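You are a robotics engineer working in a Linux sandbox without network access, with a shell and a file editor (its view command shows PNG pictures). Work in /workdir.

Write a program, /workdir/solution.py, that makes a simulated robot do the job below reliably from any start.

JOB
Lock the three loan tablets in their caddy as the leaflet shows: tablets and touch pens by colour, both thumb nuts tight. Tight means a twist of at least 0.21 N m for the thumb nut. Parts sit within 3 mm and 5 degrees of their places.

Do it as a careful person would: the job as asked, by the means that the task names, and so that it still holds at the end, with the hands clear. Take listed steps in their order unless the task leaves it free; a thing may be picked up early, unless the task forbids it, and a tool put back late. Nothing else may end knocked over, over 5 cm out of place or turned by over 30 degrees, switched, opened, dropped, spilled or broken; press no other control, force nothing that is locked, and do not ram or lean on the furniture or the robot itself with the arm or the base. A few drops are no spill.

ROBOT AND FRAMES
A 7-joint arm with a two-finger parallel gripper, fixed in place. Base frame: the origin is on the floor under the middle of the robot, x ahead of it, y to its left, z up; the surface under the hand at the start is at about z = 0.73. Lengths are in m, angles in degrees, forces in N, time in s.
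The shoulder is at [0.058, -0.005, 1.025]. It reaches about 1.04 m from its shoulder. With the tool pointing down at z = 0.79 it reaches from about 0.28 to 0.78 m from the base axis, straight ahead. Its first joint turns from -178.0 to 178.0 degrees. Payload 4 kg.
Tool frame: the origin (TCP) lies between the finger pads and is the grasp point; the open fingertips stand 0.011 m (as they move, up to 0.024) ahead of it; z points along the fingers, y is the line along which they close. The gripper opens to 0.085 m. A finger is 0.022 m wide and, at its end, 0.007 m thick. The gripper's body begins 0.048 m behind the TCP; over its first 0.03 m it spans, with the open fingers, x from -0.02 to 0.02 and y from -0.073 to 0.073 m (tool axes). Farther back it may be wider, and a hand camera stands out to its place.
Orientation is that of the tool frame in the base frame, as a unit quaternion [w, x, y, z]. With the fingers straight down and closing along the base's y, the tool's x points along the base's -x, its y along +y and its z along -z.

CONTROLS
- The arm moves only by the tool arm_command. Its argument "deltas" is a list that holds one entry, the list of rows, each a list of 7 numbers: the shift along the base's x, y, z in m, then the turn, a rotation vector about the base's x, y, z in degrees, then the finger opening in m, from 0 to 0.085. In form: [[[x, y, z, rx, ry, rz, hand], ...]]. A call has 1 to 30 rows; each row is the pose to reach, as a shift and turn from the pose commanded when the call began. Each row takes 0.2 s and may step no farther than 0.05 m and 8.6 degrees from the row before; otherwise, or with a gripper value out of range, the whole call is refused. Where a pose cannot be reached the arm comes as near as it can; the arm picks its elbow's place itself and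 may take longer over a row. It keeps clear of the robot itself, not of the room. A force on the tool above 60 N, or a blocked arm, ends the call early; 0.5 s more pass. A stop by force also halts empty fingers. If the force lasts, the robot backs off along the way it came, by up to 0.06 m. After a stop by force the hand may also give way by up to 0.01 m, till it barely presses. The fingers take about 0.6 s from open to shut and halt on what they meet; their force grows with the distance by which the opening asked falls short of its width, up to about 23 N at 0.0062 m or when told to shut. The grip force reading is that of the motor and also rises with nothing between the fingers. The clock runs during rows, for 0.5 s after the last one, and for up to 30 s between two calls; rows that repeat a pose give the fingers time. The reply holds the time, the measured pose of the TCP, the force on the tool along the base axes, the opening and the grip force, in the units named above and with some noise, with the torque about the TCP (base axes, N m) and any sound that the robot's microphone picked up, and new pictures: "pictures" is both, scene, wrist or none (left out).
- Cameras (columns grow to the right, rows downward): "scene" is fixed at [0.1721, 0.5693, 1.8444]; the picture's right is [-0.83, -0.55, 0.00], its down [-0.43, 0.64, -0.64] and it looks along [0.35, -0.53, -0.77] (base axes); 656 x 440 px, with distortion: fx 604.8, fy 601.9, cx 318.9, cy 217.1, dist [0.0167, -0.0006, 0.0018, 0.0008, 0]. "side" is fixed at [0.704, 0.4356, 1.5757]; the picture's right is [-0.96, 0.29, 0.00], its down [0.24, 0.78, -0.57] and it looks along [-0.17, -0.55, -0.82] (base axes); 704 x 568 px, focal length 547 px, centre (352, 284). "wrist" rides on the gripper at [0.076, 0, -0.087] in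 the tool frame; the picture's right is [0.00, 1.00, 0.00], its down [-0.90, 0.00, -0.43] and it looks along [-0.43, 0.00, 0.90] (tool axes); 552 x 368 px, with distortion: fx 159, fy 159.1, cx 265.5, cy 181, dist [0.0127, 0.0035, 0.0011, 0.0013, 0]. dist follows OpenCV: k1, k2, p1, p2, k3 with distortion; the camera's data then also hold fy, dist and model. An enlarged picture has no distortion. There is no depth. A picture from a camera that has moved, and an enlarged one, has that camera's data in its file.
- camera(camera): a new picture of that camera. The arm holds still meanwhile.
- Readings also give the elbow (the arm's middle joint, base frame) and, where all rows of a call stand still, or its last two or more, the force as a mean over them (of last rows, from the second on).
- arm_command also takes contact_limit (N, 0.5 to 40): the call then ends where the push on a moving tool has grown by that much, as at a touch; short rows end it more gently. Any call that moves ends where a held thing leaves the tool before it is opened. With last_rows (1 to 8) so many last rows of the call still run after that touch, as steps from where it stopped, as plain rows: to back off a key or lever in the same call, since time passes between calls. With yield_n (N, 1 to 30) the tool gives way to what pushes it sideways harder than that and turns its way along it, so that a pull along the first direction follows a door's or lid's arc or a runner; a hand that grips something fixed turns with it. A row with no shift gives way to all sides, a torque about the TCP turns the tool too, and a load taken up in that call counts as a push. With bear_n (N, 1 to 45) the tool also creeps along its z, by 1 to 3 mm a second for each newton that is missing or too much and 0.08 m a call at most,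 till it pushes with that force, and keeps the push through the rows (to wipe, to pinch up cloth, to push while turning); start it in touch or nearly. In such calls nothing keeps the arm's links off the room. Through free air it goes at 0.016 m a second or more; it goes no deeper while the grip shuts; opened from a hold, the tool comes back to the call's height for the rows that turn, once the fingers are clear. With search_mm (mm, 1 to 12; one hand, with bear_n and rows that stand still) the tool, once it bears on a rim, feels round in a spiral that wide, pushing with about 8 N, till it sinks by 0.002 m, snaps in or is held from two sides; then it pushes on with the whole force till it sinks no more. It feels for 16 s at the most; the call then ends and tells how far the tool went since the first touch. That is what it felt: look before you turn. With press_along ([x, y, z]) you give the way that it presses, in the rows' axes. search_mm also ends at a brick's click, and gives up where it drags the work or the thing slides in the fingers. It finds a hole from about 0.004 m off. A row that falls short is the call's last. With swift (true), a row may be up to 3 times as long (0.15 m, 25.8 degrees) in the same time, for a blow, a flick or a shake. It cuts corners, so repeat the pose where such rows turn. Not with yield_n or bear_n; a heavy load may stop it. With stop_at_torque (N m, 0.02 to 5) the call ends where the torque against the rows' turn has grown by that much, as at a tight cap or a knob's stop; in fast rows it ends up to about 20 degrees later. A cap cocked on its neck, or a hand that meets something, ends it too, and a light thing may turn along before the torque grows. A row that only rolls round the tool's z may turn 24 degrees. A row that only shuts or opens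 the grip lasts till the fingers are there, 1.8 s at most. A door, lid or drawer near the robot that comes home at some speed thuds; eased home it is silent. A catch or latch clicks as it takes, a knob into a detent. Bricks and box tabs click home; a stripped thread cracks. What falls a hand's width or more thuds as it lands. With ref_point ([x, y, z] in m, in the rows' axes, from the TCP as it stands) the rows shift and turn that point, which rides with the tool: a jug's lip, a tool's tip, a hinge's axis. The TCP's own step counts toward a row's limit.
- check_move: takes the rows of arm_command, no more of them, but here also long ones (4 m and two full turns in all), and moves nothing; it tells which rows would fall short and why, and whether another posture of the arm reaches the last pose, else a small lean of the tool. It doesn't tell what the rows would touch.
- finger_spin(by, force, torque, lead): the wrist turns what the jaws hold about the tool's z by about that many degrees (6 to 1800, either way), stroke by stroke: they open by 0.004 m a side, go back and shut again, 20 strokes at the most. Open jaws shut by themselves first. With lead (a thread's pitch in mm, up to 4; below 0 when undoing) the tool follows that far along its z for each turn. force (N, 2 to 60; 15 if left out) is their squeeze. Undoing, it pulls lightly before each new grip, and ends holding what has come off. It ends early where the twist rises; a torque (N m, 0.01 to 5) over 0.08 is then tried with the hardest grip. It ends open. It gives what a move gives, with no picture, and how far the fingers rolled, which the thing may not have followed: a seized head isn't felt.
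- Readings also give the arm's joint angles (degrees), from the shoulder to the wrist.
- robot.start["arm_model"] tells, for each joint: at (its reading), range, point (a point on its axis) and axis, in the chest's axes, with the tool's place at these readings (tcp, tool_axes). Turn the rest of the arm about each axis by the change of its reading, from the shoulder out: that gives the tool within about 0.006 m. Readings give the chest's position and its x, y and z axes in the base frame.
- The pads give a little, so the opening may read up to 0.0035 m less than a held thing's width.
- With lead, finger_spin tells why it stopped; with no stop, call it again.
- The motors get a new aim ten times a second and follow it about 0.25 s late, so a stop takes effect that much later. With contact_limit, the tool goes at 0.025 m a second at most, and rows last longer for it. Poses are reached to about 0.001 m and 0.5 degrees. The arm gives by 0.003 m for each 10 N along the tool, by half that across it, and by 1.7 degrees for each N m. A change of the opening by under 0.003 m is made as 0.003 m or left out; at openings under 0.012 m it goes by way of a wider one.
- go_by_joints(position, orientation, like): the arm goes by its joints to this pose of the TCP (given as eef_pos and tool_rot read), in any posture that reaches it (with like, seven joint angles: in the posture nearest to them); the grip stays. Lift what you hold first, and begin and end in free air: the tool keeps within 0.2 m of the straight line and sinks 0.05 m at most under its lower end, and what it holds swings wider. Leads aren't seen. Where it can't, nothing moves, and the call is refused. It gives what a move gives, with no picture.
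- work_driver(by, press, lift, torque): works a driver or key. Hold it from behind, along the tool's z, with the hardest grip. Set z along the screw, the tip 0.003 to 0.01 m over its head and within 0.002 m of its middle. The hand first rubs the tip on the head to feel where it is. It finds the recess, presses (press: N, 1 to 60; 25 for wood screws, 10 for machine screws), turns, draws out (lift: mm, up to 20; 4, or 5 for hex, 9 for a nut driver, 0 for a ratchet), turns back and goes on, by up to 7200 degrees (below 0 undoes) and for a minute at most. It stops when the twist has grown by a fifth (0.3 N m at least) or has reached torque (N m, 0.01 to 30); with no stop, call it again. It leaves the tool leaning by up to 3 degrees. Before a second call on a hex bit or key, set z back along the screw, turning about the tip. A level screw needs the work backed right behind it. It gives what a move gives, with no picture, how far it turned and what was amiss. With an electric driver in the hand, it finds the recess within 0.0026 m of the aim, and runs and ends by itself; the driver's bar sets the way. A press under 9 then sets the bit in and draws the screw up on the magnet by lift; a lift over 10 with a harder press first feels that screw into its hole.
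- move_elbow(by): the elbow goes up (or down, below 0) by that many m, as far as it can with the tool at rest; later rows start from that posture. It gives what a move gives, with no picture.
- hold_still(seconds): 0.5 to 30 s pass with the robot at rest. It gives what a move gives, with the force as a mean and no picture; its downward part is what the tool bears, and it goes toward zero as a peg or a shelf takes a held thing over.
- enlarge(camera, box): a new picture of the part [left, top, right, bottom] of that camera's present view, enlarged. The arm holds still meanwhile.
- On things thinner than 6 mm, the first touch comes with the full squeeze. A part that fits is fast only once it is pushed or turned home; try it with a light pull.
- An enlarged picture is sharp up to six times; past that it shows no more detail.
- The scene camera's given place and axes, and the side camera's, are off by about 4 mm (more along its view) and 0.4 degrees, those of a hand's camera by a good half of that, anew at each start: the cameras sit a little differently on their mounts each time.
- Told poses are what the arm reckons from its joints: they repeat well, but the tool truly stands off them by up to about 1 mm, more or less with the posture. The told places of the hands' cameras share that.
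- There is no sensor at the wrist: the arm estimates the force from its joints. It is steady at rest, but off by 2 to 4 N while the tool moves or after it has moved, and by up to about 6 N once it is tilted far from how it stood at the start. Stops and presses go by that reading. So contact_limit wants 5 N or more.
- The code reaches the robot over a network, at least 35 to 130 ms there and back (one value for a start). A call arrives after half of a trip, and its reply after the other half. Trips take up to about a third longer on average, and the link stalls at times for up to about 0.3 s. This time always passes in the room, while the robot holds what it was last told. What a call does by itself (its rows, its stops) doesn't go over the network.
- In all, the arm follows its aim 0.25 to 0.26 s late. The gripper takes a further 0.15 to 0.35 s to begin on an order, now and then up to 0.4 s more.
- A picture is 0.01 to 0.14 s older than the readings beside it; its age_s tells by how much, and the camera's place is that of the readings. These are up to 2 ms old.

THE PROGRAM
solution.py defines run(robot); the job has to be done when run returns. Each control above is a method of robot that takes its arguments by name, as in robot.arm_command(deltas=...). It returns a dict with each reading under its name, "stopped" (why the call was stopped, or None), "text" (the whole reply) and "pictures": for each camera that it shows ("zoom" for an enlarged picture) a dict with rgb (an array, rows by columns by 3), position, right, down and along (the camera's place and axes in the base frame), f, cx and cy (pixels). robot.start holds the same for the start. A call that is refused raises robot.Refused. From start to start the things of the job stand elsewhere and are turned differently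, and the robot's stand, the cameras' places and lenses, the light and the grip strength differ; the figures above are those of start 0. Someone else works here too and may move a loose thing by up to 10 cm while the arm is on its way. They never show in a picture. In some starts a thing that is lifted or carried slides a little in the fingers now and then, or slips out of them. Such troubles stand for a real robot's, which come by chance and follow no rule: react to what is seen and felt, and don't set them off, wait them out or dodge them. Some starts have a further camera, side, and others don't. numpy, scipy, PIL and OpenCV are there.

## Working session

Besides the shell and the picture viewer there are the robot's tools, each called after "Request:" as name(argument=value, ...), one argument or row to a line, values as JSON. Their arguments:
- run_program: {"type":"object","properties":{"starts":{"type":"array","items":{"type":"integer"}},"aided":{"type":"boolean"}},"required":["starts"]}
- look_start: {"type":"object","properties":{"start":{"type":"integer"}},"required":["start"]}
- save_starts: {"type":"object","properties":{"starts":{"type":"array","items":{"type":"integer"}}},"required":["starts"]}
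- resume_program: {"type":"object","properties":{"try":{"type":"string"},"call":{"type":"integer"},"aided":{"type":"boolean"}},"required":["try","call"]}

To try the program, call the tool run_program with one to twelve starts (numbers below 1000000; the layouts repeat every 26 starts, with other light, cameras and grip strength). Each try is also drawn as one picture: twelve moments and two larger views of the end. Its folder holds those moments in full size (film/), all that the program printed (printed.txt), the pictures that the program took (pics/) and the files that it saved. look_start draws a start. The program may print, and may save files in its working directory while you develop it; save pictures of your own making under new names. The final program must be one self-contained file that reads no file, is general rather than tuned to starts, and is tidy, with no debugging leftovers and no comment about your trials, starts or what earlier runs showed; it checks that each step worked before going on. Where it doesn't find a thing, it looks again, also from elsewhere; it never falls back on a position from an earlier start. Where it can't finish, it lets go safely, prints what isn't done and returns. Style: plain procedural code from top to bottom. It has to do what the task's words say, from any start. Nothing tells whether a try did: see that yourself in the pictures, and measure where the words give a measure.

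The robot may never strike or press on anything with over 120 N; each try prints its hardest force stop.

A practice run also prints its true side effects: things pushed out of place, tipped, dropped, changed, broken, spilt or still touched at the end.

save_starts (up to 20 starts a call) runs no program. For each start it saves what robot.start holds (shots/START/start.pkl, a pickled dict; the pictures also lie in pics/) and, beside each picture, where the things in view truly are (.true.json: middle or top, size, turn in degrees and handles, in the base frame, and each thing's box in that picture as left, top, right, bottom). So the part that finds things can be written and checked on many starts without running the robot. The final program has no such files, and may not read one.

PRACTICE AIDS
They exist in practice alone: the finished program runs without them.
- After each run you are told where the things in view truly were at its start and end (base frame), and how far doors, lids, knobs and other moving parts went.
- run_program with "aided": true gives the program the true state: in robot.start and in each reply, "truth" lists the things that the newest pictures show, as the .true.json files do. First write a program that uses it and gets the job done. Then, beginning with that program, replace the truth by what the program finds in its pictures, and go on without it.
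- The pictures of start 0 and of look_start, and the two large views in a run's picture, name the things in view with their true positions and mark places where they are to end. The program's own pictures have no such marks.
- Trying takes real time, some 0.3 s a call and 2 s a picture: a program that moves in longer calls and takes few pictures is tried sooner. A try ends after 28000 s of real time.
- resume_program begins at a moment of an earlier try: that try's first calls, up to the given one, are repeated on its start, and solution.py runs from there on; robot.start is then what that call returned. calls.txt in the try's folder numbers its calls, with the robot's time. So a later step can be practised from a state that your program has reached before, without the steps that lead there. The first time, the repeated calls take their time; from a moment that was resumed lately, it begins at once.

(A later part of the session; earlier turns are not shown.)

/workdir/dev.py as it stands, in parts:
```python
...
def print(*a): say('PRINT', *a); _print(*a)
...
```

```bash
cd /workdir && cat src/g_tumbled.py src/h_run.py
```

```text
# ------------------------------------------------------ parts that have fallen or lie out of reach

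def table_top():
    return pose(), [-2, -2, 0], [2, 2, world.table]


def scoop_of(kind, turn, tilt, depth, offset, lean):
    """A grip on the top edge of a plate that lies on its y side: the jaws come aslant, the lower pad under the edge.

    As they shut and rise, the plate swings up on its bottom edge until it lies between the pads."""
    _, width, height = kind.size
    slant, deepest = np.radians(lean), depth + PAD * abs(np.sin(np.radians(tilt)))
    opening = max(kind.opening, (width + 0.002 + deepest * np.sin(slant)) / np.cos(slant))
    edge, tool = pose(offset, 0, height), pose(z=-depth) @ tool_down(turn, tilt) @ pose(z=-FINGERTIP)
    taking = edge @ pose(0, width / 2, roll=lean) @ pose(0, 0.0012 - opening / 2) @ tool
    return Record(opening=round(opening, 3), lean=lean, deepest=deepest, lever=np.array([0, 0, height - 0.01]),
                  taking=taking, hold=pose(yaw=turn) @ edge @ tool, seat=None)


def scoop_path(frame, grip, share):
    """The tool on its way in (share from -1 to 0) and on its way up (0 to 1)."""
    if share < 0:
        return shifted(frame @ grip.taking, -share * (grip.deepest + 0.006) * (frame @ pose(roll=grip.lean))[:3, 2])
    swing = apply(pose(roll=share * grip.lean), grip.lever) - grip.lever
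    return raised(shifted(frame @ grip.taking, frame[:3, :3] @ swing * [0.8, 0.8, 1]), 0.004 * share)


def choose_scoop(part):
    """The best grip by which a fallen plate can be stood on the rack, with the grip that it gets there, or None."""
    kind, flip = part.kind, 180 * (part.pose[2, 1] > 0)
    frame = part.pose @ pose(yaw=flip)
    stand = world.rack @ pose(0, RACK_DIVIDERS[0] - 0.01, RACK_TOP, 180 * (world.rack[:, 0] @ world.base[:, 0] < 0))
    solids, at_stand = near(surroundings(part), frame) + [table_top()], near(surroundings(part), stand)
    overhanging = [offset for offset in np.linspace(-1, 1, 13) * kind.leeway
                   if clearance(apply(frame, [(offset + side, kind.size[1] / 2 + 0.005, kind.size[2] - 0.002) for side in (-PAD, PAD)]), solids) > 0.001]
    next_grip = choose_grip(part, stand) if overhanging else None
    if next_grip is None:
        return None
    stand = stand @ pose(yaw=next_grip.start)
    turns = kind.turns if kind is DIVIDER else [next_grip.seat + flip]

    def cost(choice):
        _, tilt, depth, offset, lean = choice
        return 0.02 * abs(tilt) + 250 * (0.013 - depth) + 25 * abs(offset) + 0.01 * lean

    slope = np.degrees(np.arcsin(frame[2, 2]))
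    leans = [lean for lean in (0, 20, 40, 50, 58) if 30 < slope + lean < 110]
    best = None
    for choice in sorted(product(turns, range(-32, 33, 8), (0.013, 0.009), overhanging, leans), key=cost):
        if best is not None and best.rating > 4 - cost(choice):
            break
        grip = scoop_of(kind, *choice)
        tools = [scoop_path(frame, grip, share) for share in (0, -1, 0.5, 1)]
        if any(posture(tool) is None for tool in tools) or clearance(apply(tools[0], gripper_points(grip.opening)[::5]), solids) < 0.001:
            continue
        points = np.vstack([apply(tool, gripper_points(grip.opening)) for tool in tools])
        grip.ease = 1000 * min(clearance(points, solids), 0.004) * promise(tools[0])
        grip.rating, grip.frame, grip.stand, grip.next, grip.choice = grip.ease - cost(choice), frame, stand, next_grip, choice
        if grip.ease > 1 and (best is None or grip.rating > best.rating) and ease(kind, stand, grip.hold, DRAW_OUT, at_stand) > 0.1:
            best = grip
    return best


def scoop(part, grip):
    """Picks up a fallen plate and changes to the usual grip, as if it had come from the rack."""
    frame, world.opening = grip.frame, grip.opening
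    world.tried.append(frame @ grip.taking)
    travel(scoop_path(frame, grip, -1))
    move(scoop_path(frame, grip, 0), 0.002, contact_limit=8)
    set_fingers(0.0)
    stopped = glide(lambda share: scoop_path(frame, grip, share), 0.003, bound=True)
    move(raised(world.aim, 0.015), 0.003)
    if stopped or not holding(part.kind):
        raise Setback("it did not come up between the fingers")
    world.held, world.hold, world.grip, world.tried = part, grip.hold, grip.next, []
    part.pose, part.fell = part.home @ pose(yaw=heading(grip.stand) - heading(part.home) - grip.next.start), None
    travel(carry_to(raised(grip.stand, 0.022)))
    square_up(part, grip.stand)


def choose_tipping(part, frame):
    """The best grip by which a nut is tipped a quarter turn: from hub up onto its rim, or from its rim upright."""
    wheel, axis = apply(frame, (0, 0, NUT_WHEEL)), frame[:3, 2]
    solids, hub_up = near(surroundings(part), frame), axis[2] < -0.7
    height, off_middle = (NUT.size[0] / 2, 0.0085) if hub_up else (NUT_WHEEL, -0.001)
    best = None
    for yaw, tilt, way in product(ANY_TURN if hub_up else [np.degrees(np.arctan2(axis[1], axis[0]))], (50, 58, 65), (1, -1)):
        level = inv(frame) @ pose(*wheel, yaw)
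        tipped = pose(*wheel[:2], ground(wheel) + height, yaw, -90) @ inv(level)
        hold = level @ tool_down(90 + 90 * way, way * tilt) @ pose(way * off_middle, 0, 0.004 - FINGERTIP)
        rating = min(ease(NUT, end, hold, DRAW_OUT, solids) for end in (frame, tipped)) - 0.02 * (tilt - 50)
        if rating > (0.1 + 2 * hub_up if best is None else best.ease) and (not hub_up or choose_tipping(part, tipped)):
            best = Record(ease=rating, choice=(tilt, 0.02, 0, 0), start=0, seat=None, stand=tipped, taking=hold, hold=hold)
    return best


def choose_carry(part):
    """The best grip by which a round part that has fallen can be taken as it lies and laid down in the open, or None."""
    kind, frame = part.kind, part.pose
    width, _, height = kind.size
    lying, everything = frame[2, 2] > -0.7, surroundings(part)
    under = pose(width / 2, 0, height / 2, pitch=-90) if lying else pose(z=height, roll=180)      # the middle of its present underside
    places = [apply(world.rack, (x, y, 0)) for x, y in product((-0.18, -0.21, -0.24), np.arange(-0.25, 0.21, 0.05))]
    place = max(places, key=lambda place: min(clearance(raised(pose(*place), 0.01)[None, :3, 3], everything), 0.1) + 0.2 * min(radius(place), 0.5))
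    stands = [pose(*place[:2], world.table, bearing(place) + turn) @ inv(under) for turn in (0, 180, 90, 270)]
    stands = [stand for stand in stands if (choose_tipping if kind is NUT else choose_grip)(part, stand)]
    if not stands:
        return None
    at_start, at_stand = near(everything, frame), near(everything, pose(*place))

    def cost(choice):
        _, tilt, offset, lean = choice
        return 0.02 * abs(tilt) + 30 * abs(offset) + 0.05 * abs(lean)

    best = None
    for choice in sorted(product((0, 180) if lying else ANY_TURN, range(-45, 46, 15), height * np.linspace(-0.3, 0.3, 5) * lying,
                                 np.linspace(-900, 900, 5) * width), key=cost):
        if best is not None and best.rating > 4 - cost(choice):
            break
        turn, tilt, offset, lean = choice
        hold = under @ pose(yaw=turn) @ grip_poses(kind, tilt, height - 0.0007 - 0.007 * abs(np.sin(np.radians(lean))), offset, lean)[0]
        start = ease(kind, frame, hold, DRAW_OUT, at_start)
        for stand in stands if start > 0.1 else []:
            least = min(start, ease(kind, stand, hold, DRAW_OUT, at_stand))
            if least > 0.1 and (best is None or least - cost(choice) > best.rating):
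                best = Record(rating=least - cost(choice), ease=least, choice=(tilt, 0.02, 0, 0), start=0, seat=None, stand=stand, taking=hold, hold=hold)
    return best


def layer(part, inset, spacing, level):
    """Points all over the most level section of a part, short of its rim; level 0 is its middle and 1 its upper face."""
    size, up = np.array(part.kind.size), np.arange(3) == abs(part.pose[2, :3]).argmax()
    halves = np.maximum(size / 2 - inset, 0) * ~up
    grid = np.array(list(product(*[np.linspace(-half, half, int(2 * half / spacing + 1.99)) for half in halves])))
    return apply(part.pose, grid + (0, 0, size[2] / 2) + level * up * np.sign(part.pose[2, :3]) * size / 2)


def slide_of(part, along, across, turn):
    """The motion of the room, as a function from 0 to 1, that slides a part along and across itself and turns it."""
    axis = part.pose[:3, np.argmax(part.kind.size)]
    level = pose(*middle_of(part.kind, part.pose), np.degrees(np.arctan2(axis[1], axis[0])))
    return lambda share: level @ pose(share * along, share * across, yaw=share * turn) @ inv(level)


def pushes(part, way):
    """Spots, turns and tilts at which the shut fingers stand behind a part and meet it with a steep face."""
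    course = abs(way @ part.pose[:3, :3]) / norm(way) + 1e-6
    extents = np.array(part.kind.size) / 2 / course
    stances = [(side, tilt, 0.010) for tilt, side in product((0, 10, -10, 20, -20), (90, -90))]
    stances += [(180 * (tilt > 0), tilt, 0.005) for tilt in (10, -10, 20, -20, 30)]
    return [(middle_of(part.kind, part.pose) - way / norm(way) * (extents.min() + gap) + [0, 0, 0.0027],
             np.degrees(np.arctan2(way[1], way[0])) + side, tilt) for side, tilt, gap in stances if course[extents.argmin()] > 0.9]


def choose_press(part, slide, solids):
    """The pose from which the shut fingers go down to slide a part, or None.

    For a straight way they get behind it.  Else they press on it, far back, lest its front edge catch on a slot."""
    middle = middle_of(part.kind, part.pose)
    way = apply(slide(1), middle) - middle
    spots = [spot for spot in layer(part, 0.007, 0.015, 1)
             if all(ground(apply(slide(share), spot)) == ground(middle) for share in (0, 1))]

    def cost(choice):
        spot, yaw, tilt = choice
        ahead, aside = (spot - middle) @ way, np.cross(spot - middle, way)[2]
        return (2 * ahead + abs(aside)) / (norm(way) + 0.001) + 0.0005 * abs(tilt) + 0.00003 * abs(yaw - bearing(middle))

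    presses = sorted(product(spots, bearing(middle) + np.arange(-150, 151, 30), (0, 10, -10, 20, -20, 30, 40, 50)), key=cost)
    for spot, yaw, tilt in (pushes(part, way) if abs(heading(slide(1))) < 1 else []) + presses:
        tool = pose(*spot) @ tool_down(yaw, tilt) @ pose(PAD * np.sign(tilt), 0, -FINGERTIP)
        tools = [slide(share) @ tool for share in (0, 0.5, 1)]
        if all(posture(frame) is not None and clearance(apply(frame, gripper_points(0.0)), solids) > 0.0025 for frame in tools):
            return tool
    return None


def plan_grip(part):
    """A grip that takes a part to its seat, or else one that leaves it where it can be taken there; or None."""
    grip = choose_grip(part, part.pose)
    if grip is not None or part.pose[2, 2] > 0.7 and part.kind not in PLATES or upright(part.pose):
        return grip
    if part.kind in PLATES:
        return choose_scoop(part)
    if part.kind is NUT:
        grip = choose_tipping(part, part.pose)
    return choose_carry(part) if grip is None and part.kind.turns is ANY_TURN else grip


def make_room(part):
    """Slides a part by the shortest free way to where it can be gripped."""
    start, middle = part.pose, middle_of(part.kind, part.pose)
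    solids, points = near(surroundings(part), start), layer(part, 0.003, 0.005, 0)
    steps = [(0, *values, *-np.array(values)) for values in ((0.02, 0.04, 0.06, 0.08, 0.11), (0.015, 0.03, 0.045, 0.06, 0.08), (15, 30, 45, 60, 90))]
    for motion in sorted(product(*steps), key=lambda motion: abs(motion[0]) + 2.5 * abs(motion[1]) + abs(motion[2]) ** 0.5 / 30)[1:]:
        slide = slide_of(part, *motion)
        if promise(slide(1) @ start) < 1:
            continue
        if any(ground(apply(slide(1), middle) + 0.012 * direction(angle)) != ground(middle) for angle in (0, 90, 180, 270)):
            continue
        if any(clearance(apply(slide(share), points), solids) < 0.0008 for share in (1, 0.5, 0.25, 0.75, 0.12, 0.37, 0.62, 0.87)):
            continue
        tool = choose_press(part, slide, solids)
        part.pose = slide(1) @ start
        grip = None if tool is None else plan_grip(part)
        part.pose = start
        if grip is not None and grip.ease > 2.5:
            world.opening = 0.0
            world.tried.append(slide(1) @ start)
            travel(raised(tool, 0.015))
            glide(arc(world.aim, raised(tool, -0.004)), 0.002, bound=True)
            glide(lambda share: raised(slide(share) @ tool, -0.004), 0.003, bound=True, contact_limit=25)
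            part.pose = world.tool @ inv(tool) @ start
            return move(raised(world.aim, 0.03), 0.005)
    raise DeadEnd("there is no room or reach to grip it")


# ------------------------------------------------------------------------------------------ the job

def parts_of(kind):
    return [part for part in world.parts if part.kind is kind]


def name_of(part):
    return f"{part.colour} {part.kind.name}" if part.colour else part.kind.name


def is_done(part):
    """Whether a part sits upright in its seat, as it was last seen, and tight if it is a nut."""
    if not part.seated or part.kind is NUT:
        return part.tight
    return norm((part.pose - world.base @ part.seat)[:2, 3]) < 0.0045


def recover(part):
    """Gets the hand free and clear after a setback.  A plate or pen that is still held stays in the hand."""
    send([world.aim] * 3)
    if world.held is not None and (part.seated or not holding(part.kind)):
        world.held, part.fell = None, world.tool @ inv(world.hold) @ pose(yaw=-world.grip.start)
    if world.held is None and world.opening < part.kind.opening:
        set_fingers(part.kind.opening)
    with suppress(Setback):
        move(raised(world.aim, np.clip(CLEAR - apply(world.aim, body())[:, 2].min(), 0, 0.05)), 0.005)
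        move(lifted(world.aim, body()), 0.02)
    if world.held is not None and part.kind.name in LOOSE_PATCHES:
        put_back(part)
    if world.held is None:
        straighten_arm()


def locate_neighbours(part):
    """Finds the other loose parts that are not known yet, so that the hand can keep clear of them."""
    for other in world.parts:
        if other.kind.name in LOOSE_PATCHES and other.pose is None and other is not part:
            with suppress(Setback):
                locate(other)


def fit_in(part):
    """Takes a part, unless it is in the hand already, and puts it into its seat.

    A part that cannot be taken there as it lies is only tipped, carried into the open or slid clear."""
    if world.held is None:
        grip = plan_grip(part)
        if grip is None and part.seated:
            raise DeadEnd("there is no room or reach to grip it")
        if grip is None:
            return make_room(part)
        if part.kind in PLATES and grip.seat is None:
            scoop(part, grip)
        else:
            grasp(part, grip)
            if not part.seated:
                lift(part)
            elif part.kind is not NUT:
                lower(seat_of(part), 0.002)
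    if world.grip.seat is None:
        part.pose = world.grip.stand
        return put_back(part)
    if not part.seated:
        insert(part)
    if part.kind is NUT:
        screw_down(part)
    let_go()


def install(part):
    """Sees to it that a part sits in its seat, whatever it takes from where the part is now."""
    trouble, dead_ends = None, 0
    for tries_left in range(13, -1, -1):
        try:
            if trouble is not None:
                recover(part)
            trouble = None
            if world.held is None:
                if part.kind.name in LOOSE_PATCHES and not part.seated:
                    locate_neighbours(part)
                locate(part)
                if is_done(part):
                    return
                if not upright(part.pose):
                    locate_neighbours(part)
            if tries_left:
                fit_in(part)
        except (Setback, world.robot.Refused) as setback:
            trouble, dead_ends = setback, dead_ends + isinstance(setback, DeadEnd)
            print(f"{name_of(part)}: {setback}")
            if dead_ends == 2:
                break
    raise Setback(f"{name_of(part)}: {trouble or 'it does not stay in its place'}")


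def list_parts():
    """The parts in the leaflet's order, each with its seat in the caddy's frame."""
    bar_height = POST_SHOULDER + SLEEVE.size[2]
    seats = [(DIVIDER, None, pose(0, row, -SLOT_DEPTH)) for row in DIVIDER_ROWS]
    seats += [(TABLET, colour, pose(0, row, -SLOT_DEPTH)) for colour, row in COLOUR_ROWS.items()]
    seats += [(PEN, colour, pose(PEN_HOLES, row, -SLOT_DEPTH)) for colour, row in COLOUR_ROWS.items()]
    seats += [(SLEEVE, None, pose(0, row, POST_SHOULDER)) for row in POST_ROWS]
    seats += [(BAR, None, pose(z=bar_height, yaw=90))]
    seats += [(NUT, None, pose(0, row, bar_height + BAR.size[2])) for row in POST_ROWS]
    return [Record(kind=kind, colour=colour, seat=seat, pose=None, fell=None, seated=False, tight=False, rise=THREAD * (kind is NUT))
            for kind, colour, seat in seats]


def begin(robot):
    picture = robot.camera(camera="wrist")["pictures"]["wrist"]
    note(robot.start)
    world.robot, world.aim, world.opening = robot, world.tool, WIDE
    world.camera_bias = (told_camera(picture) @ inv(CAMERA_MOUNT) - world.tool)[:3, 3]
    world.lens, world.picture_size = lens_of(picture), np.shape(picture["rgb"])[1::-1]
    world.eye, world.table, world.views, world.tried = CAMERA_MOUNT, TABLE, [], []
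    world.rack = world.base = world.held = world.hold = world.grip = None
    world.parts = list_parts()


def prepare():
    """Finds the base and the rack and how the hand camera sits."""
    for attempt in range(3):
        try:
            straighten_arm()
            find_base()
            calibrate()
            return find_rack()
        except (Setback, world.robot.Refused) as setback:
            if attempt == 2:
                raise
            print(f"Looking again, as {setback}")


def stand_down():
    """Puts down what is still in the hand and takes the hand out of the way."""
    with suppress(Setback, world.robot.Refused):
        if world.held is not None:
            recover(world.held)
        if world.held is not None:
            put_back(world.held)
    with suppress(Setback, world.robot.Refused):
        if world.held is not None:
            let_go()
        straighten_arm()


def run(robot):
    begin(robot)
    slotted = parts_of(DIVIDER) + parts_of(TABLET) + parts_of(PEN)
    try:
        prepare()
        # The tablets are checked again before the bar goes over them, and the pens at the very end.
        for part in slotted + parts_of(TABLET) + world.parts[len(slotted):] + parts_of(PEN):
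            install(part)
        print("Done: the tablets are locked in their caddy.")
    except (Setback, robot.Refused) as setback:
        stand_down()
        print(f"Stopped at {setback}.")
        print("Not done:", ", ".join(name_of(part) for part in world.parts if not is_done(part)))
```

```bash
cd /workdir && cat src/f_stray.py; cat dev.py | head -140
```

```text
# ------------------------------------------------------------------------ finding a part that fell

def tone_of(part):
    return part.colour or {DIVIDER.name: "pale", SLEEVE.name: "dark", BAR.name: "red", NUT.name: "yellow"}[part.kind.name]


def hull_points(kind):
    """The corners of the convex body of a part, as far as it has the part's colour."""
    length, width, height = kind.size
    if kind.turns is ANY_TURN:
        feet = [(0, 0.018), (NUT_HUB, width)] if kind is NUT else [(PEN_TIP * (kind is PEN), width)]
        return np.vstack([circle(0, 0, z, diameter, "dark")[:, :3] for z, diameter in [*feet, (height, width)]])
    if kind is BAR:
        return corners(np.eye(4), kind.size)
    foot = kind.corner if kind is TABLET else 0.003
    return np.array([(end * (length / 2 - bend + bend * np.cos(angle)), y, z + up * bend * (np.sin(angle) - 1))
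                     for end, y, angle in product((-1, 1), (-width / 2, width / 2), np.linspace(0, np.pi / 2, 7))
                     for z, up, bend in ((height, 1, kind.corner), (0, -1, foot))])


def silhouette(part, camera):
    """The outline of a part in any pose, for a camera at this place in the part's frame."""
    points = hull_points(part.kind)
    rays = (points - camera) / norm(points - camera, axis=1)[:, None]
    flat = rays @ np.linalg.svd(rays.mean(0)[None])[2][1:].T
    ring = cv2.convexHull(flat.astype(np.float32), returnPoints=False).ravel()
    ring = np.append(ring, ring[0])
    way = np.append(0, np.cumsum(norm(np.diff(flat[ring], axis=0), axis=1)))
    stations = np.linspace(0, way[-1], 160, endpoint=False)
    places = np.array([np.interp(stations, way, column) for column in points[ring].T]).T
    along = np.diff(points[ring], axis=0)[np.searchsorted(way, stations, "right") - 1]
    out = np.cross(along, places - camera)
    out *= np.sign(((places - points.mean(0)) * out).sum(1))[:, None]
    return np.hstack([places, along / norm(along, axis=1)[:, None], out / norm(out, axis=1)[:, None], np.tile(TONES[tone_of(part)], (160, 1))])


def evidence(view, part):
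    """For each pixel, how much it speaks for the part (up to 0.5) or against it, and from what depth on known things hide it."""
    red, green, blue = np.log(view.light + 0.002).transpose(2, 0, 1)
    if part.kind is DIVIDER:
        table = green > np.median(green)
        cool = cv2.GaussianBlur(blue - red, (0, 0), 1.5)
        likeness = np.minimum.reduce([(cool - np.median(cool[table]) - 0.14) / 0.2, (green - np.median(green[table]) + 0.9) / 0.4,
                                      (0.35 - abs(red - green - 0.1)) / 0.2])
    elif part.kind is SLEEVE:
        likeness = (np.median(green) - np.maximum(red, blue) - 1.2) / 0.6
    else:
        likeness = colour_maps(view)[tone_of(part)] - 0.5
    height, width = green.shape
    columns, rows = np.arange(1.5, width, 4), np.arange(1.5, height, 4)
    points = apply(view.tool @ world.eye, np.array([(column, row, 1) for row in rows for column in columns]) @ inv(view.lens).T)

    def depth_of(solids):
        depths = np.minimum(first_hit(view, points, solids), 9).reshape(len(rows), -1).astype(np.float32)
        return cv2.resize(cv2.erode(depths, np.ones((3, 3))), (width, height), interpolation=cv2.INTER_NEAREST)

    hiding = [solid for solid in blockers(view, part) if np.max(apply(solid[0], np.atleast_2d(solid[2]))[:, 2]) > TABLE + 0.04]
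    alike = [block(place_of(other), other.kind.size) for other in world.parts
             if other is not part and place_of(other) is not None and tone_of(other) == tone_of(part)]
    gain = np.clip(likeness, -0.5, 0.5).astype(np.float32, order="C")
    gain[depth_of([*alike, *furniture()[3:], hiding[-1]]) < 9] = 0
    if part.kind is TABLET:     # its screen shows as a dark field in a coloured frame
        for border in cv2.findContours((gain > 0.1).astype(np.uint8), cv2.RETR_EXTERNAL, cv2.CHAIN_APPROX_SIMPLE)[0]:
            cv2.fillConvexPoly(gain, cv2.convexHull(border), 0.5)
    return np.dstack([gain, depth_of(hiding)])


def cover(part, views, proofs, centres, turns):
    """For many poses of a part's middle at once: how much evidence its body covers in the views."""
    length, width, height = part.kind.size
    size = np.array([length, width, height - PEN_TIP * (part.kind is PEN)])
    counts = np.maximum(1, np.round(size / np.prod(size) ** (1 / 3) * 3.6)).astype(int)
    inside = np.array(list(product(*[(np.arange(count) + 0.5) / count - 0.5 for count in counts]))) * size
    points = (centres[:, None] + inside @ turns.transpose(0, 2, 1)).reshape(-1, 3)
    total = 0
    for view, proof in zip(views, proofs):
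        columns, rows = project(view, points).astype(np.float32).T.reshape(2, len(centres), -1)
        rays = centres - seen_from(view, np.eye(4))
        area = abs(np.einsum("ni,nij->nj", rays / norm(rays, axis=1)[:, None], turns)) @ (1 / size) * size.min()
        gains, depths = cv2.remap(proof, columns, rows, cv2.INTER_LINEAR).transpose(2, 0, 1)
        seen = apply(inv(view.tool @ world.eye), points)[:, 2].reshape(depths.shape) < depths
        total = total + area * (gains * seen).mean(1)
    return total / len(views)


def guess_pose(part, views, proofs, pixel):
    """The pose that best explains a patch of colour round a pixel of the first view, found by random search."""
    random, count = np.random.default_rng(0), 600
    length, width, height = part.kind.size
    camera = views[0].tool @ world.eye
    ray = camera[:3, :3] @ inv(views[0].lens) @ [*pixel, 1]
    centres = camera[:3, 3] + np.outer((world.table + random.uniform(0, 0.09, count) - camera[2, 3]) / ray[2], ray)
    turns = Rotation.random(count, random).as_matrix()
    for scatter in np.geomspace(1, 0.04, 24):
        best = np.argsort(-cover(part, views, proofs, centres, turns))[:count // 10]
        centres, turns = np.repeat(centres[best], 10, 0), np.repeat(turns[best], 10, 0)
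        steps = scatter * random.normal(size=(count, 6)) * (np.arange(count) % 10 > 0)[:, None]
        centres = centres + steps[:, :3] * 0.08 * max(part.kind.size)
        turns = Rotation.from_rotvec(steps[:, 3:] * 0.3).as_matrix() @ turns
        centres[:, 2] = np.maximum(centres[:, 2], world.table + abs(turns[:, 2]) @ part.kind.size / 2 - 0.006)
    frame = pose(*centres[0])
    frame[:3, :3] = turns[0]
    return frame


def fit_stray(part, views, frame, reach=0.02):
    """Moves a pose until the part's silhouette lies on the edges of all the views."""
    middle = pose(z=part.kind.size[2] / 2)
    spread = (0.005, 0.005, 0.005, 5, 5, 0 if part.kind.turns is ANY_TURN else 5)

    def moved(change):
        return frame @ middle @ nudge(change) @ inv(middle)

    for scope in np.minimum(reach, (0.018, 0.01) * (part.kind is TABLET) + (0.006, 0.004, 0.002, 0.001)):
        outlines = [silhouette(part, seen_from(view, frame)) for view in views]
        visible = [outline[in_sight(view, apply(frame, outline[:, :3]), blockers(view, part))] for view, outline in zip(views, outlines)]
        edges = [find_edges(view, outline, frame, scope) for view, outline in zip(views, visible) if len(outline)]
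        if not edges:
            return Record(pose=frame, share=0.0, support=0.0)
        frame = moved(solve(lambda change: np.concatenate([misfit(found, moved(change)) for found in edges]), spread, scope))
    count = sum((abs(misfit(found, frame)) < np.maximum(0.0005, 0.7 * norm(found.across, axis=1))).sum() for found in edges)
    return Record(pose=frame, share=count / sum(map(len, visible)), support=count / sum(map(len, outlines)))


def tip_darkness(views, frame):
    """How dark the place is at which a pen in this pose has its tip."""
    return np.mean([sample(view, colour_maps(view)["dark"], apply(frame, [(0, 0, 0.006), (0, 0, 0.009)])) for view in views])


def spot_stray(part, views):
    """Fits of a part in any pose to the largest patches of its colour that are not accounted for, best first."""
    proofs = [evidence(view, part) for view in views]
    fits = []
    for first in range(len(views)):
        order = np.roll(np.arange(len(views)), -first)
        _, _, stats, middles = cv2.connectedComponentsWithStats(cv2.morphologyEx((proofs[first][..., 0] > 0.1).astype(np.uint8), cv2.MORPH_OPEN, np.ones((3, 3))))
        sides = np.sort(part.kind.size)[1:] * views[first].lens[0, 0] / 0.32
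        for index in np.argsort(abs(np.log(stats[1:, 4] / np.prod(sides))))[:3] + 1:
            middle = guess_pose(part, [views[k] for k in order], [proofs[k] for k in order], middles[index])
            ends = [middle @ pose(roll=roll) @ pose(z=-(part.kind.size[2] + PEN_TIP * (part.kind is PEN)) / 2) for roll in (0, 180)]
            both = [fit_stray(part, views, frame) for frame in ends]
            fits.append(max(both, key=lambda found: tip_darkness(views, found.pose) if part.kind is PEN else found.support))
    return sorted(fits, key=lambda found: -found.support)


def views_about(points, aside):
    """Views of some points from above and from three sides."""
    views = []
    for x, y in ((0, 0), (0, aside), (0, -aside), (-aside, 0)):
        with suppress(Setback):
            look_at(points.mean(0) + world.rack[:3, :3] @ [x, y, 0])
            views.append(take_view(points, 0.015))
    return views


def settle(kind, frame):
    """Takes out of a fitted pose what cannot be seen or cannot be: a round part's roll, which of two like
    ends is the top, and a slight lean of something that stands on a flat face."""
    middle, axis = middle_of(kind, frame), frame[:3, 2]
    if kind is BAR and abs(axis[2]) > 0.99:
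        return pose(*middle[:2], ground(middle), heading(frame))
    if kind in (SLEEVE, NUT) and abs(axis[2]) > 0.8:
        hub_up = kind is NUT and apply(frame, (0, 0, NUT_WHEEL))[2] < ground(middle) + kind.size[2] / 2
        return pose(*middle[:2], ground(middle) + hub_up * kind.size[2], roll=hub_up * 180)
    if kind.turns is not ANY_TURN:
        return frame
    if axis[2] < -0.5 or kind is SLEEVE and axis @ (SHOULDER - middle) < 0:
        axis = -axis
    return pose(*middle, np.degrees(np.arctan2(axis[1], axis[0])), np.degrees(np.arccos(axis[2]))) @ pose(z=-kind.size[2] / 2)


def right_way_round(part, views, frame):
    """Of the four poses in which a tablet has the same shape, the one with its ends as they were before
    and its top up or, if it lies flat, its coloured back on the y side."""
    middle, before = frame @ pose(z=TABLET.size[2] / 2), part.pose if part.fell is None else part.fell
    middle = middle @ pose(yaw=180 * (middle[:3, 0] @ before[:3, 0] < 0))
    points = apply(middle, list(product((-0.07, 0, 0.07), (0,), (-0.04, 0, 0.04))))
    back = sum((sample(view, colour_maps(view)[part.colour], points) - 0.5) @ in_sight(view, points, blockers(view, part))
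               * seen_from(view, middle)[1] for view in views)
    right = middle[2, 2] > 0 if abs(middle[2, 2]) > 0.7 else back > 0
    return middle @ pose(roll=0 if right else 180) @ pose(z=-TABLET.size[2] / 2)


def inspect_stray(part, frame):
    """The pose of a part that leans or lies near a pose, from close views, or None if it is not there."""
    views = views_about(corners(frame, part.kind.size), 0.12)
    found = fit_stray(part, views, fit_stray(part, views, settle(part.kind, frame)).pose, 0.002)
    if found.share < 0.55 or found.support < 0.3:
        return None
    return right_way_round(part, views, found.pose) if part.kind is TABLET else settle(part.kind, found.pose)


def search_stray(part, places):
    """Looks round some places for a part in any pose."""
    for place in places:
        views = views_about(corners(pose(*place[:2], world.table), (0.33, 0.33, 0.1)), 0.17)
        for rough in spot_stray(part, views)[:2]:
            found = inspect_stray(part, rough.pose) if rough.support > 0.18 else None
            if found is not None:
                return found
    return None


def locate(part):
    """Makes sure where a part is: where it was last seen, in its seat, standing anywhere or fallen over."""
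    last, found = part.pose, None
    if last is not None and not part.seated:
        found = inspect_place(part, last) if upright(last) else inspect_stray(part, last)
    if last is not None and found is None:
        found = inspect_seat(part)
    if found is None and part.kind.name in LOOSE_PATCHES:
        found = search(part, chain(world.views[::-1], survey(world.rack[:3, 3])) if last is None else views_round(last[:3, 3]))
    if found is not None and part.fell is not None and upright(found):
        closer = inspect_stray(part, found)     # only views from aside tell whether it leans or has turned over
        if closer is None and part.kind in PLATES:
            closer = search_stray(part, [found[:3, 3]])
        if closer is not None and not (part.seated and upright(closer)):
            found, part.seated = closer, False
    if found is None:
        origin = apply(world.rack, (-0.05, 0.15, 0)) if last is None else last[:3, 3]
        middle = origin if part.fell is None else part.fell[:3, 3]
        around = [middle + 0.22 * direction(bearing(middle) + angle) for angle in (180, 90, 270, 135, 225)]
        found = search_stray(part, [middle, origin, world.base[:3, 3], *around])
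    if found is None:
        raise DeadEnd("it was not found")
    part.pose = found
    if upright(found) and norm((found - world.base @ part.seat)[:3, 3]) < 0.004:
        part.seated = True




# ---- development logging (not part of the final program)
import pickle, time, traceback
np.set_printoptions(precision=1, suppress=True, linewidth=200)
LOG = []
TRACK = 1
OUT = open('dev.txt', 'w')
def say(*a):
    OUT.write('%6.1f ' % getattr(world, 'clock', 0) + ' '.join(str(x) for x in a) + '\n'); OUT.flush()
def dif(a, b):
    d = inv(b) @ a; return np.r_[d[:3, 3] * 1000, np.degrees(np.arctan2(d[1, 0], d[0, 0]))]
NAMES = {'divider': 'divider', 'tablet': 'loan tablet', 'touch pen': 'touch pen', 'sleeve': 'spacer sleeve', 'lock bar': 'lock bar', 'thumb nut': 'thumb nut'}
def true_off(kind, frame):
    c = apply(frame, (0, 0, kind.size[2] / 2))
    ts = [t for t in world.truth or [] if t['name'] == NAMES[kind.name]]
    world.off = np.zeros(4)
    if not ts: return ''
    t = min(ts, key=lambda t: norm(t['centre'] - c))
    world.off = np.r_[(t['centre'] - c) @ frame[:3, :3] * 1000, t['tilt'] - np.degrees(np.arccos(min(1, frame[2, 2])))]
    return 'TRUE %s tilt %s' % ((t['centre'] - c) @ frame[:3, :3] * 1000, t['tilt'])
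class Spy:
    def __init__(self, robot): self.robot, self.start, self.Refused, self.n = robot, robot.start, robot.Refused, 0
    def __getattr__(self, name):
        def call(**kw):
            r = getattr(self.robot, name)(**kw); self.n += 1
            if 'clock' in r: world.clock = r['clock']; world.reply = r
            if r.get('truth') and name in ('enlarge', 'camera'): world.truth = r['truth']
            if 'heard' in r.get('text', ''): say('   SOUND #%d' % self.n, [l for l in r['text'].split('\n') if 'heard' in l])
            if TRACK and r.get('truth') and getattr(world, 'held', None) is not None and not world.held.seated and name == 'arm_command':
                c = r
                world.truth = c['truth']; note(r)
                text = true_off(world.held.kind, world.tool @ inv(world.hold)); now = world.off
                if TRACK > 1 or norm(now - getattr(world, 'was', 0 * now)) > 1.9:
                    say('      SLID #%d' % self.n, world.held.kind.name, [f.name for f in traceback.extract_stack() if f.name not in ('outer', 'call', 'send', 'glide')][-3:], 'z %.0f' % (1000 * world.tool[2, 3]), text, r['ft_force'], r['finger_gap'])
                    world.was = now
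            if getattr(world, 'held', None) is None: world.was = np.zeros(4)
            if name == 'enlarge': world.pic = r['pictures']['zoom']
            if r.get('stopped') or 'search_mm' in kw:
                say('   #%d' % self.n, name, [l for l in r['text'].split('\n') if not l.startswith(('clock', 'eef', 'tool_rot', 'ft_', 'finger_', 'joint', 'elbow', 'chest', 'truth'))][:4])
            return r
        return call
def spy(name, after=None, before=None):
    inner = globals()[name]
    def outer(*a, **k):
        if before: before(*a, **k)
        t = time.process_time()
        r = inner(*a, **k)
        world.took = time.process_time() - t
        if after: after(r, *a, **k)
        return r
    globals()[name] = outer
def _view(v, box):
    v.n = len(LOG); v.rgb = world.pic['rgb']
    stack = [f.name for f in traceback.extract_stack() if f.name not in ('outer', '_view', 'take_view', 'base_view', 'run', '<genexpr>', '<module>')]
    LOG.append(dict(tag='/'.join(stack[-2:]), rgb=world.pic['rgb'], lens=v.lens, tool=v.tool, eye=world.eye.copy(), gap=world.gap, truth=world.truth, call=world.robot.n, fits=[],
                    base=None if world.base is None else world.base.copy(), rack=world.rack, table=world.table, hold=world.hold, held=None if world.held is None else [p is world.held for p in world.parts].index(True),
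                    parts=[(p.pose, p.seated) for p in world.parts]))
spy('enlarged_view', _view)
def _fit(r, view, outline, frame, spread, solids=(), reach=0):
    LOG[view.n]['fits'].append((r.share, outline.astype(np.float32), r.pose, None if r.edges is None else (r.edges.pixels.astype(np.float32), misfit(r.edges, r.pose).astype(np.float32))))
    LOG[view.n]['fits'] = sorted(LOG[view.n]['fits'], key=lambda f: -f[0])[:4]
spy('fit', _fit)
spy('fit_base', lambda r, view, base, *a: say('   v%d base' % view.n, dif(r.pose, base), '%.2f' % r.share) if len(a) == 1 else None)
def _part(r, view, part, frame, solids, *a):
    kind = part.kind
    if solids: say('   v%d' % view.n, kind.name, dif(r.pose, frame), '%.2f' % r.share, true_off(kind, r.pose))
spy('fit_part', _part)
def _cal(r):
    e = inv(CAMERA_MOUNT) @ world.eye; f = norm(e[:3, 2])
    say('calibrated', e[:3, 3] * 1000, np.round(Rotation.from_matrix(e[:3, :3] / [1, 1, f]).as_rotvec(degrees=True), 2).tolist(), 'f %.2f%% table %.1f' % (100 * f - 100, 1000 * (world.table - TABLE)), 'cpu %.1f' % world.took)
spy('calibrate', _cal)
spy('find_base', lambda r: say('base', world.base[:3, 3] * 1000, round(heading(world.base), 1), 'cpu %.1f' % world.took))
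spy('find_rack', lambda r: say('rack', world.rack[:3, 3] * 1000, round(heading(world.rack), 1), 'cpu %.1f' % world.took))
spy('spot_rack', lambda r, view: say('   v%d spot rack' % view.n, r is not None))
spy('spot_base', lambda r, view: say('   v%d spot base %.2f' % (view.n, r.share)))
spy('spot_loose', lambda r, view, part: say('   v%d spot' % view.n, part.kind.name, [(round(float(f.share), 2), (f.pose[:2, 3] * 1000).astype(int).tolist()) for f in r[:4]]))
spy('scoop', before=lambda part, g: say('  SCOOP', g.choice, g.opening, g.next.choice, g.next.start, 'ease %.1f' % g.ease))
spy('grasp', before=lambda part, g: say('  grip', g.choice, g.start, g.seat, 'ease %.1f' % g.ease))
def _press(r, part, slide, solids):
    world.pressed = (None if r is None else ((inv(world.rack) @ r)[:3, 3] * 1000, round(heading(r) - heading(world.rack)), np.round(57.3 * r[2, 0])), 'to', apply(inv(world.rack) @ slide(1), middle_of(part.kind, part.pose)) * 1000, round(heading(slide(1))))
spy('choose_press', _press)
spy('make_room', lambda r, part: say('  PRESS', *world.pressed, 'SLID TO', apply(inv(world.rack), middle_of(part.kind, part.pose)) * 1000, 'cpu %.1f' % world.took))
spy('fit_stray', lambda r, part, views, frame, *a: say('   v%d stray' % views[0].n, part.kind.name, apply(inv(world.rack), middle_of(part.kind, r.pose)) * 1000, 'axis', (inv(world.rack) @ r.pose)[:3, 2] * 57.3, '%.2f %.2f' % (r.share, r.support), true_off(part.kind, r.pose)) if a else None)
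spy('spot_stray', lambda r, part, views: say('   v%d spot stray' % views[0].n, [((apply(inv(world.rack), middle_of(part.kind, f.pose)) * 1000).astype(int).tolist(), round(float(f.support), 2)) for f in r[:3]], 'cpu %.1f' % world.took))
spy('install', before=lambda part: say('INSTALL', part.kind.name, part.colour, part.seat[:2, 3] * 1000, 'call', world.robot.n))
spy('grasp', lambda r, part, g: say('  taken gap', world.gap, 'hold', (world.hold - world.grip.hold)[:3, 3] * 1000, 'F', world.reply['finger_force'], 'call', world.robot.n))
spy('lower', lambda r, frame, step: say('   lowered, left %.1f' % (1000 * r), (inv(frame) @ world.tool @ inv(world.hold))[:2, 3] * 1000, 'F', world.reply['ft_force'], 'call', world.robot.n))
def _base(r, *a):
    if world.held is not None: say('   held', true_off(world.held.kind, world.tool @ inv(world.hold)), 'q', world.joints)
spy('track_base', _base)
spy('slot_in', lambda r, kind, seat: say('  slot_in', r, 'left %.1f' % (1000 * height_over(seat))))
spy('wiggle_down', lambda r, start, depth, *a: say('   wiggled, left %.1f' % (1000 * (world.tool[2, 3] - carry_to(start)[2, 3] + depth)), r, world.reply['ft_force']))
spy('square_up', lambda r, part, stand: say('  SQUARED', (world.hold - world.grip.hold)[:3, 3] * 1000, true_off(part.kind, world.tool @ inv(world.hold))))
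spy('pads_slip', lambda r, seat, *a: say('  SLIP', r))
def nut_truth(seat):
    T = world.reply.get('truth')
    if not T: return ''
    n = [t for t in T if t['name'] == 'thumb nut' and norm(t['centre'] - seat[:3, 3]) < 0.03]; b = [t for t in T if t['name'] == 'caddy base']
    return 'nut %s base %s' % ([(t['yaw'], t['centre'][2]) for t in n], [(t['centre'][:2], t['yaw']) for t in b])
spy('stroke_of', lambda r, part: say('  stroke', r))
_turn_round = turn_round
def turn_round(seat, *a, **k):
    try: return _turn_round(seat, *a, **k)
    except Setback:
        say('   TURN FAILED', (inv(seat) @ world.tool @ inv(world.hold))[:3, 3] * 1000, world.reply['ft_force'], world.reply['ft_torque'], world.gap, world.joints, world.reply['text'][-200:].replace('\\n', ' ')); raise
spy('turn_round', lambda r, seat, angle, height, **k: say('   turned to %.0f h %.1f' % (angle_round(seat, angle), 1000 * height), 'FIRED' if r else '-', round(float(k.get('stop_at_torque', 0)), 2), world.reply['ft_force'], world.gap, nut_truth(seat), 'q', np.round(world.joints).astype(int).tolist()) if world.opening == 0 else say('   back to %.0f' % angle_round(seat, angle), (inv(seat) @ world.tool @ inv(world.hold))[:3, 3] * 1000, world.reply['ft_force'], nut_truth(seat), 'q', np.round(world.joints).astype(int).tolist(), world.reply['elbow']))
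def stroke_end(): return getattr(world, 'ends', (0, 999))[1]
spy('stroke_of', lambda r, part: setattr(world, 'ends', r))
_move = move
def move(target, *a, **k):
    try: return _move(target, *a, **k)
    except Setback as e:
        say('   MOVE FAILED', e, 'off', (world.tool - target)[:3, 3] * 1000, turn_between(target, world.tool), 'q', world.joints, 'wanted', posture(target), 'F', world.reply['ft_force'], 'at', target[:3, 3] * 1000); raise
def _letgo():
    world.last = world.held
    world.truth = world.reply.get('truth')
    if world.held.seated: say('   before release', true_off(world.held.kind, world.base @ world.held.seat))
def _letgone(r):
    world.truth = world.reply.get('truth')
    if world.last.seated: say('   after release', true_off(world.last.kind, world.base @ world.last.seat))
spy('let_go', _letgone, _letgo)
spy('put_back', before=lambda part: say('  PUT BACK'))
_print = print
def print(*a): say('PRINT', *a); _print(*a)
_run = run
def run(robot):
    world.truth = robot.start.get('truth')
    try: _run(Spy(robot))
    except Exception: print(traceback.format_exc()[-900:])
    say('END'); pickle.dump(LOG, open('log.pkl', 'wb'))
```

```bash
cd /workdir && for s in 284 285 286 287 288 289 290 291 292 293 294 295; do echo "== $s"; python3 - <<EOF
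import re
L=open('runs/074_start$s/dev.txt').read().split('\n')
seg=[];cur=None
for l in L:
    if 'INSTALL' in l:
        cur=[] if 'thumb nut' in l else None
        if cur is not None: seg.append(cur)
    elif cur is not None and ('turned to' in l or 'SLIP' in l or 'stroke' in l): cur.append(l)
for c in seg:
    t=[l for l in c if 'turned to' in l]
    print('  strokes',len(t),'slips',[l.split()[-1] for l in c if 'SLIP' in l],' | '.join(' '.join(l.split()[3:8]) for l in t[-3:]))
EOF
done
```

```text
== 284
  strokes 32 slips ['False', 'True'] 74 h 0.0 - 0.0 | 68 h 0.0 - 0.0 | 63 h 0.0 FIRED 0.28
  strokes 22 slips ['True'] 89 h 0.0 - 0.0 | 83 h 0.0 - 0.0 | 53 h 0.0 - 0.39
== 285
  strokes 30 slips ['False', 'True'] 44 h 0.0 - 0.0 | 38 h 0.0 - 0.0 | 33 h 0.0 FIRED 0.28
  strokes 22 slips ['True'] 59 h 0.0 - 0.0 | 53 h 0.0 - 0.0 | 34 h 0.0 FIRED 0.28
== 286
  strokes 36 slips ['False', 'True'] -11 h 0.0 - 0.0 | -17 h 0.0 - 0.0 | -45 h 0.0 FIRED 0.34
  strokes 23 slips ['False'] 38 h 0.0 - 0.0 | -18 h 0.0 FIRED 0.38 | 67 h 0.0 FIRED 0.38
== 287
  strokes 50 slips ['False', 'False', 'True'] 324 h 0.0 - 0.0 | 318 h 0.0 - 0.0 | 288 h 0.0 - 0.49
  strokes 29 slips ['False'] -17 h 0.0 - 0.0 | -79 h 0.0 FIRED 0.34 | 6 h 0.0 FIRED 0.34
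== 288
  strokes 22 slips ['True'] 59 h 0.0 - 0.0 | 53 h 0.0 - 0.0 | 38 h 0.0 FIRED 0.28
  strokes 30 slips ['False', 'True'] 74 h 0.0 - 0.0 | 68 h 0.0 - 0.0 | 65 h 0.0 FIRED 0.34
== 289
  strokes 24 slips ['False'] 248 h 0.0 - 0.0 | 214 h 0.0 FIRED 0.38 | 275 h 0.0 FIRED 0.38
  strokes 23 slips ['False'] 233 h 0.0 - 0.0 | 167 h 0.0 FIRED 0.34 | 268 h 0.0 FIRED 0.34
== 290
  strokes 30 slips ['False', 'True'] 59 h 0.0 - 0.0 | 53 h 0.0 - 0.0 | 23 h 0.0 - 0.28
  strokes 22 slips ['True'] 74 h 0.0 - 0.0 | 68 h 0.0 - 0.0 | 38 h 0.0 - 0.28
== 291
  strokes 23 slips ['False'] 53 h 0.0 - 0.0 | -28 h 0.0 FIRED 0.38 | 93 h 0.0 FIRED 0.38
  strokes 24 slips ['False'] -4 h 0.0 FIRED 0.48 | 16 h 0.0 FIRED 0.48 | 107 h 0.0 FIRED 0.48
== 292
  strokes 31 slips ['False', 'True'] 44 h 0.0 - 0.0 | 38 h 0.0 - 0.0 | 8 h 0.0 - 0.48
  strokes 24 slips ['False'] 68 h 0.0 - 0.0 | 19 h 0.0 FIRED 0.38 | 103 h 0.0 FIRED 0.38
== 293
  strokes 41 slips ['False', 'False'] -37 h 0.0 - 0.0 | -67 h 0.0 FIRED 0.39 | -13 h 0.0 FIRED 0.39
  strokes 37 slips ['False', 'False', 'True'] 44 h 0.0 - 0.0 | 38 h 0.0 - 0.0 | 8 h 0.0 - 0.28
== 294
  strokes 23 slips ['False'] 38 h 0.0 - 0.0 | 20 h 0.0 FIRED 0.28 | 79 h 0.0 FIRED 0.28
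  strokes 22 slips ['True'] 59 h 0.0 - 0.0 | 53 h 0.0 - 0.0 | 23 h 0.0 - 0.28
== 295
  strokes 30 slips ['False', 'True'] 59 h 0.0 - 0.0 | 53 h 0.0 - 0.0 | 23 h 0.0 - 0.28
  strokes 22 slips ['True'] 74 h 0.0 - 0.0 | 68 h 0.0 - 0.0 | 42 h 0.0 FIRED 0.28
```

```bash
cd /workdir && cat cs.sh; grep -n "PRINT" runs/074_start286/dev.txt runs/074_start284/dev.txt runs/074_start292/dev.txt runs/074_start294/dev.txt | cut -c1-170; grep -n -B12 -A25 "fell short" runs/074_start286/dev.txt | cut -c1-230 | head -70
```

```text
#!/bin/sh
# cs.sh RUN START FROM_T TO_T : compact story of a run
awk -v a=${3:-0} -v b=${4:-99999} '$1>=a && $1<=b' runs/0$1_start$2/dev.txt | grep -v "   v[0-9]* base\|spot \(sleeve\|thumb\|lock\)\|SLID #\|back to\|turned to\|wiggled\|held TRUE\|before release\|MOVE FAILED" | grep -v "v[0-9]* \(divider\|tablet\|touch pen\|sleeve\|lock bar\|thumb nut\) \[.*\] 0\.[0-5]" | sed 's/np.float64//g; s/0000000000[0-9]*//g; s/the commanded pose.*//; s/array//; s/  */ /g' | cut -c1-${5:-150}
runs/074_start286/dev.txt:73: 346.7 PRINT pink tablet: the arm fell short of its pose
runs/074_start286/dev.txt:79: 364.1 PRINT pink tablet: it has left the fingers
runs/074_start286/dev.txt:262:1132.3 PRINT thumb nut: it did not come up flat between the fingers (stopped in row 10: the held thing left the tool; the commanded pose is 
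runs/074_start286/dev.txt:412:1929.8 PRINT Done: the tablets are locked in their caddy.
runs/074_start284/dev.txt:328:1515.4 PRINT thumb nut: the post is no longer where it was
runs/074_start284/dev.txt:360:1614.7 PRINT thumb nut: the arm was stopped on its way (stopped in row 13: the held thing left the tool; the commanded pose is now the measu
runs/074_start284/dev.txt:443:2013.7 PRINT Done: the tablets are locked in their caddy.
runs/074_start292/dev.txt:103: 427.8 PRINT yellow tablet: it did not come up flat between the fingers (stopped in row 12: the held thing left the tool; the commanded pose
runs/074_start292/dev.txt:248: 962.9 PRINT thumb nut: it is no longer where it was
runs/074_start292/dev.txt:393:1779.6 PRINT Done: the tablets are locked in their caddy.
runs/074_start294/dev.txt:214: 831.8 PRINT sleeve: the arm was stopped on its way (stopped in row 8: the held thing left the tool; the commanded pose is now the measured 
runs/074_start294/dev.txt:444:2099.3 PRINT Done: the tablets are locked in their caddy.
60- 297.6    wiggled, left -0.1 True [-0.1, -1.0, 0.0]
61- 304.8    lowered, left 1.6 [-0.1 -0.1] F [0.0, 0.0, 1.9] call 112
62- 304.8   slot_in None left 1.6
63- 304.8    before release 
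64- 310.7    after release 
65- 312.4    v26 base [-0.5 -0.3 -0.2  0. ] 0.97
66- 312.4    v27 divider [ 0.4  0.2  0.  -0. ] 1.00 
67- 312.4 INSTALL tablet pink [ 0. 40.] call 118
68- 318.4    v28 tablet [-0.  -0.4  0.  -0.1] 0.98 
69- 318.4   grip (16, 0.03, 0, 0) 0 0 ease 4.0
70- 322.1    v29 tablet [ 0.  -0.1  0.   0. ] 0.68 
71- 329.8   taken gap 0.0071 hold [-0.1  0.  -0.1] F 37.9 call 126
72: 346.7    MOVE FAILED the arm fell short of its pose off [1.7 0.3 6. ] [-0.  -0.6  0.1] q [-21.1, 42.5, 17.9, 72.4, -26.0, 54.9, 46.3] wanted [np.float64(-30.25203030751273), np.float64(42.48521079995654), 0.0, np.float64(71.98
73: 346.7 PRINT pink tablet: the arm fell short of its pose
74- 350.8    #133 arm_command ['stopped in row 13: the held thing left the tool; the commanded pose is now the measured one']
75- 350.8    MOVE FAILED the arm was stopped on its way (stopped in row 13: the held thing left the tool; the commanded pose is now the measured one) off [ -3.6  -2.2 -25.5] [ 0.3  0.7 -0.3] q [-20.3, 41.4, 20.2, 69.7, -26.0, 59.6
76- 359.1    v30 base [ 0.1 -0.1  0.6 -0. ] 0.82
77- 359.1    held  q [-20.7, 42.8, 18.9, 72.4, -26.5, 55.1, 47.0]
78- 364.1    #141 arm_command ["stopped in row 8: the force on the tool changed by as much as was asked; the commanded pose now lies on the row's line, as far along as the tool got"]
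79- 364.1 PRINT pink tablet: it has left the fingers
80- 381.2    v31 tablet [ 0.   0.1  0.  -0.1] 0.36 
81- 381.2    v31 tablet [ 0.   0.1  0.  -0.1] 0.36 
82- 381.2    v31 tablet [ 0.  -2.9  0.  -0.1] 0.36 
83- 381.2    v31 tablet [0.  1.2 0.  0. ] 0.36 
84- 381.2    v31 tablet [0. 0. 0. 0.] 0.00 
85- 381.2    v31 tablet [0.  5.1 0.  0.1] 0.36 
86- 386.7    v32 base [ 0.2  0.2 -0.   0. ] 0.93
87- 386.7    v33 tablet [-0.  -1.4  0.   1.4] 0.02 
88- 386.7    v33 tablet [ 0.  -3.5  0.  -0.2] 0.02 
89- 386.7    v33 tablet [ 0.   5.1  0.  -0.3] 0.62 
90- 386.7    v33 tablet [-0.   0.5  0.   0.4] 0.02 
91- 386.7    v33 tablet [-0.   1.1  0.  -0.3] 0.61 
92- 386.7    v33 tablet [-0.   0.8  0.  -2. ] 0.02 
93- 401.8    v34 spot stray [([37, -281, 94], 0.63), ([37, -281, 94], 0.62), ([37, -281, 94], 0.62)] cpu 12.2
94- 426.8    v38 stray tablet [  36.9 -281.5   94.2] axis [  0.   12.2 -56. ] 0.81 0.64 
95- 426.8    v0 spot sleeve [(0.77, [738, 179]), (0.34, [464, 330]), (0.3, [465, 373]), (0.3, [430, 415])]
96- 435.7    v42 sleeve [1.  0.7 0.  0. ] 0.94 
97- 435.7    v0 spot sleeve [(0.34, [464, 330]), (0.3, [465, 373]), (0.3, [430, 415]), (0.29, [619, 194])]
98- 442.4    v43 spot sleeve [(0.36, [452, 251]), (0.33, [728, 171]), (0.32, [471, 285]), (0.32, [429, 211])]
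```

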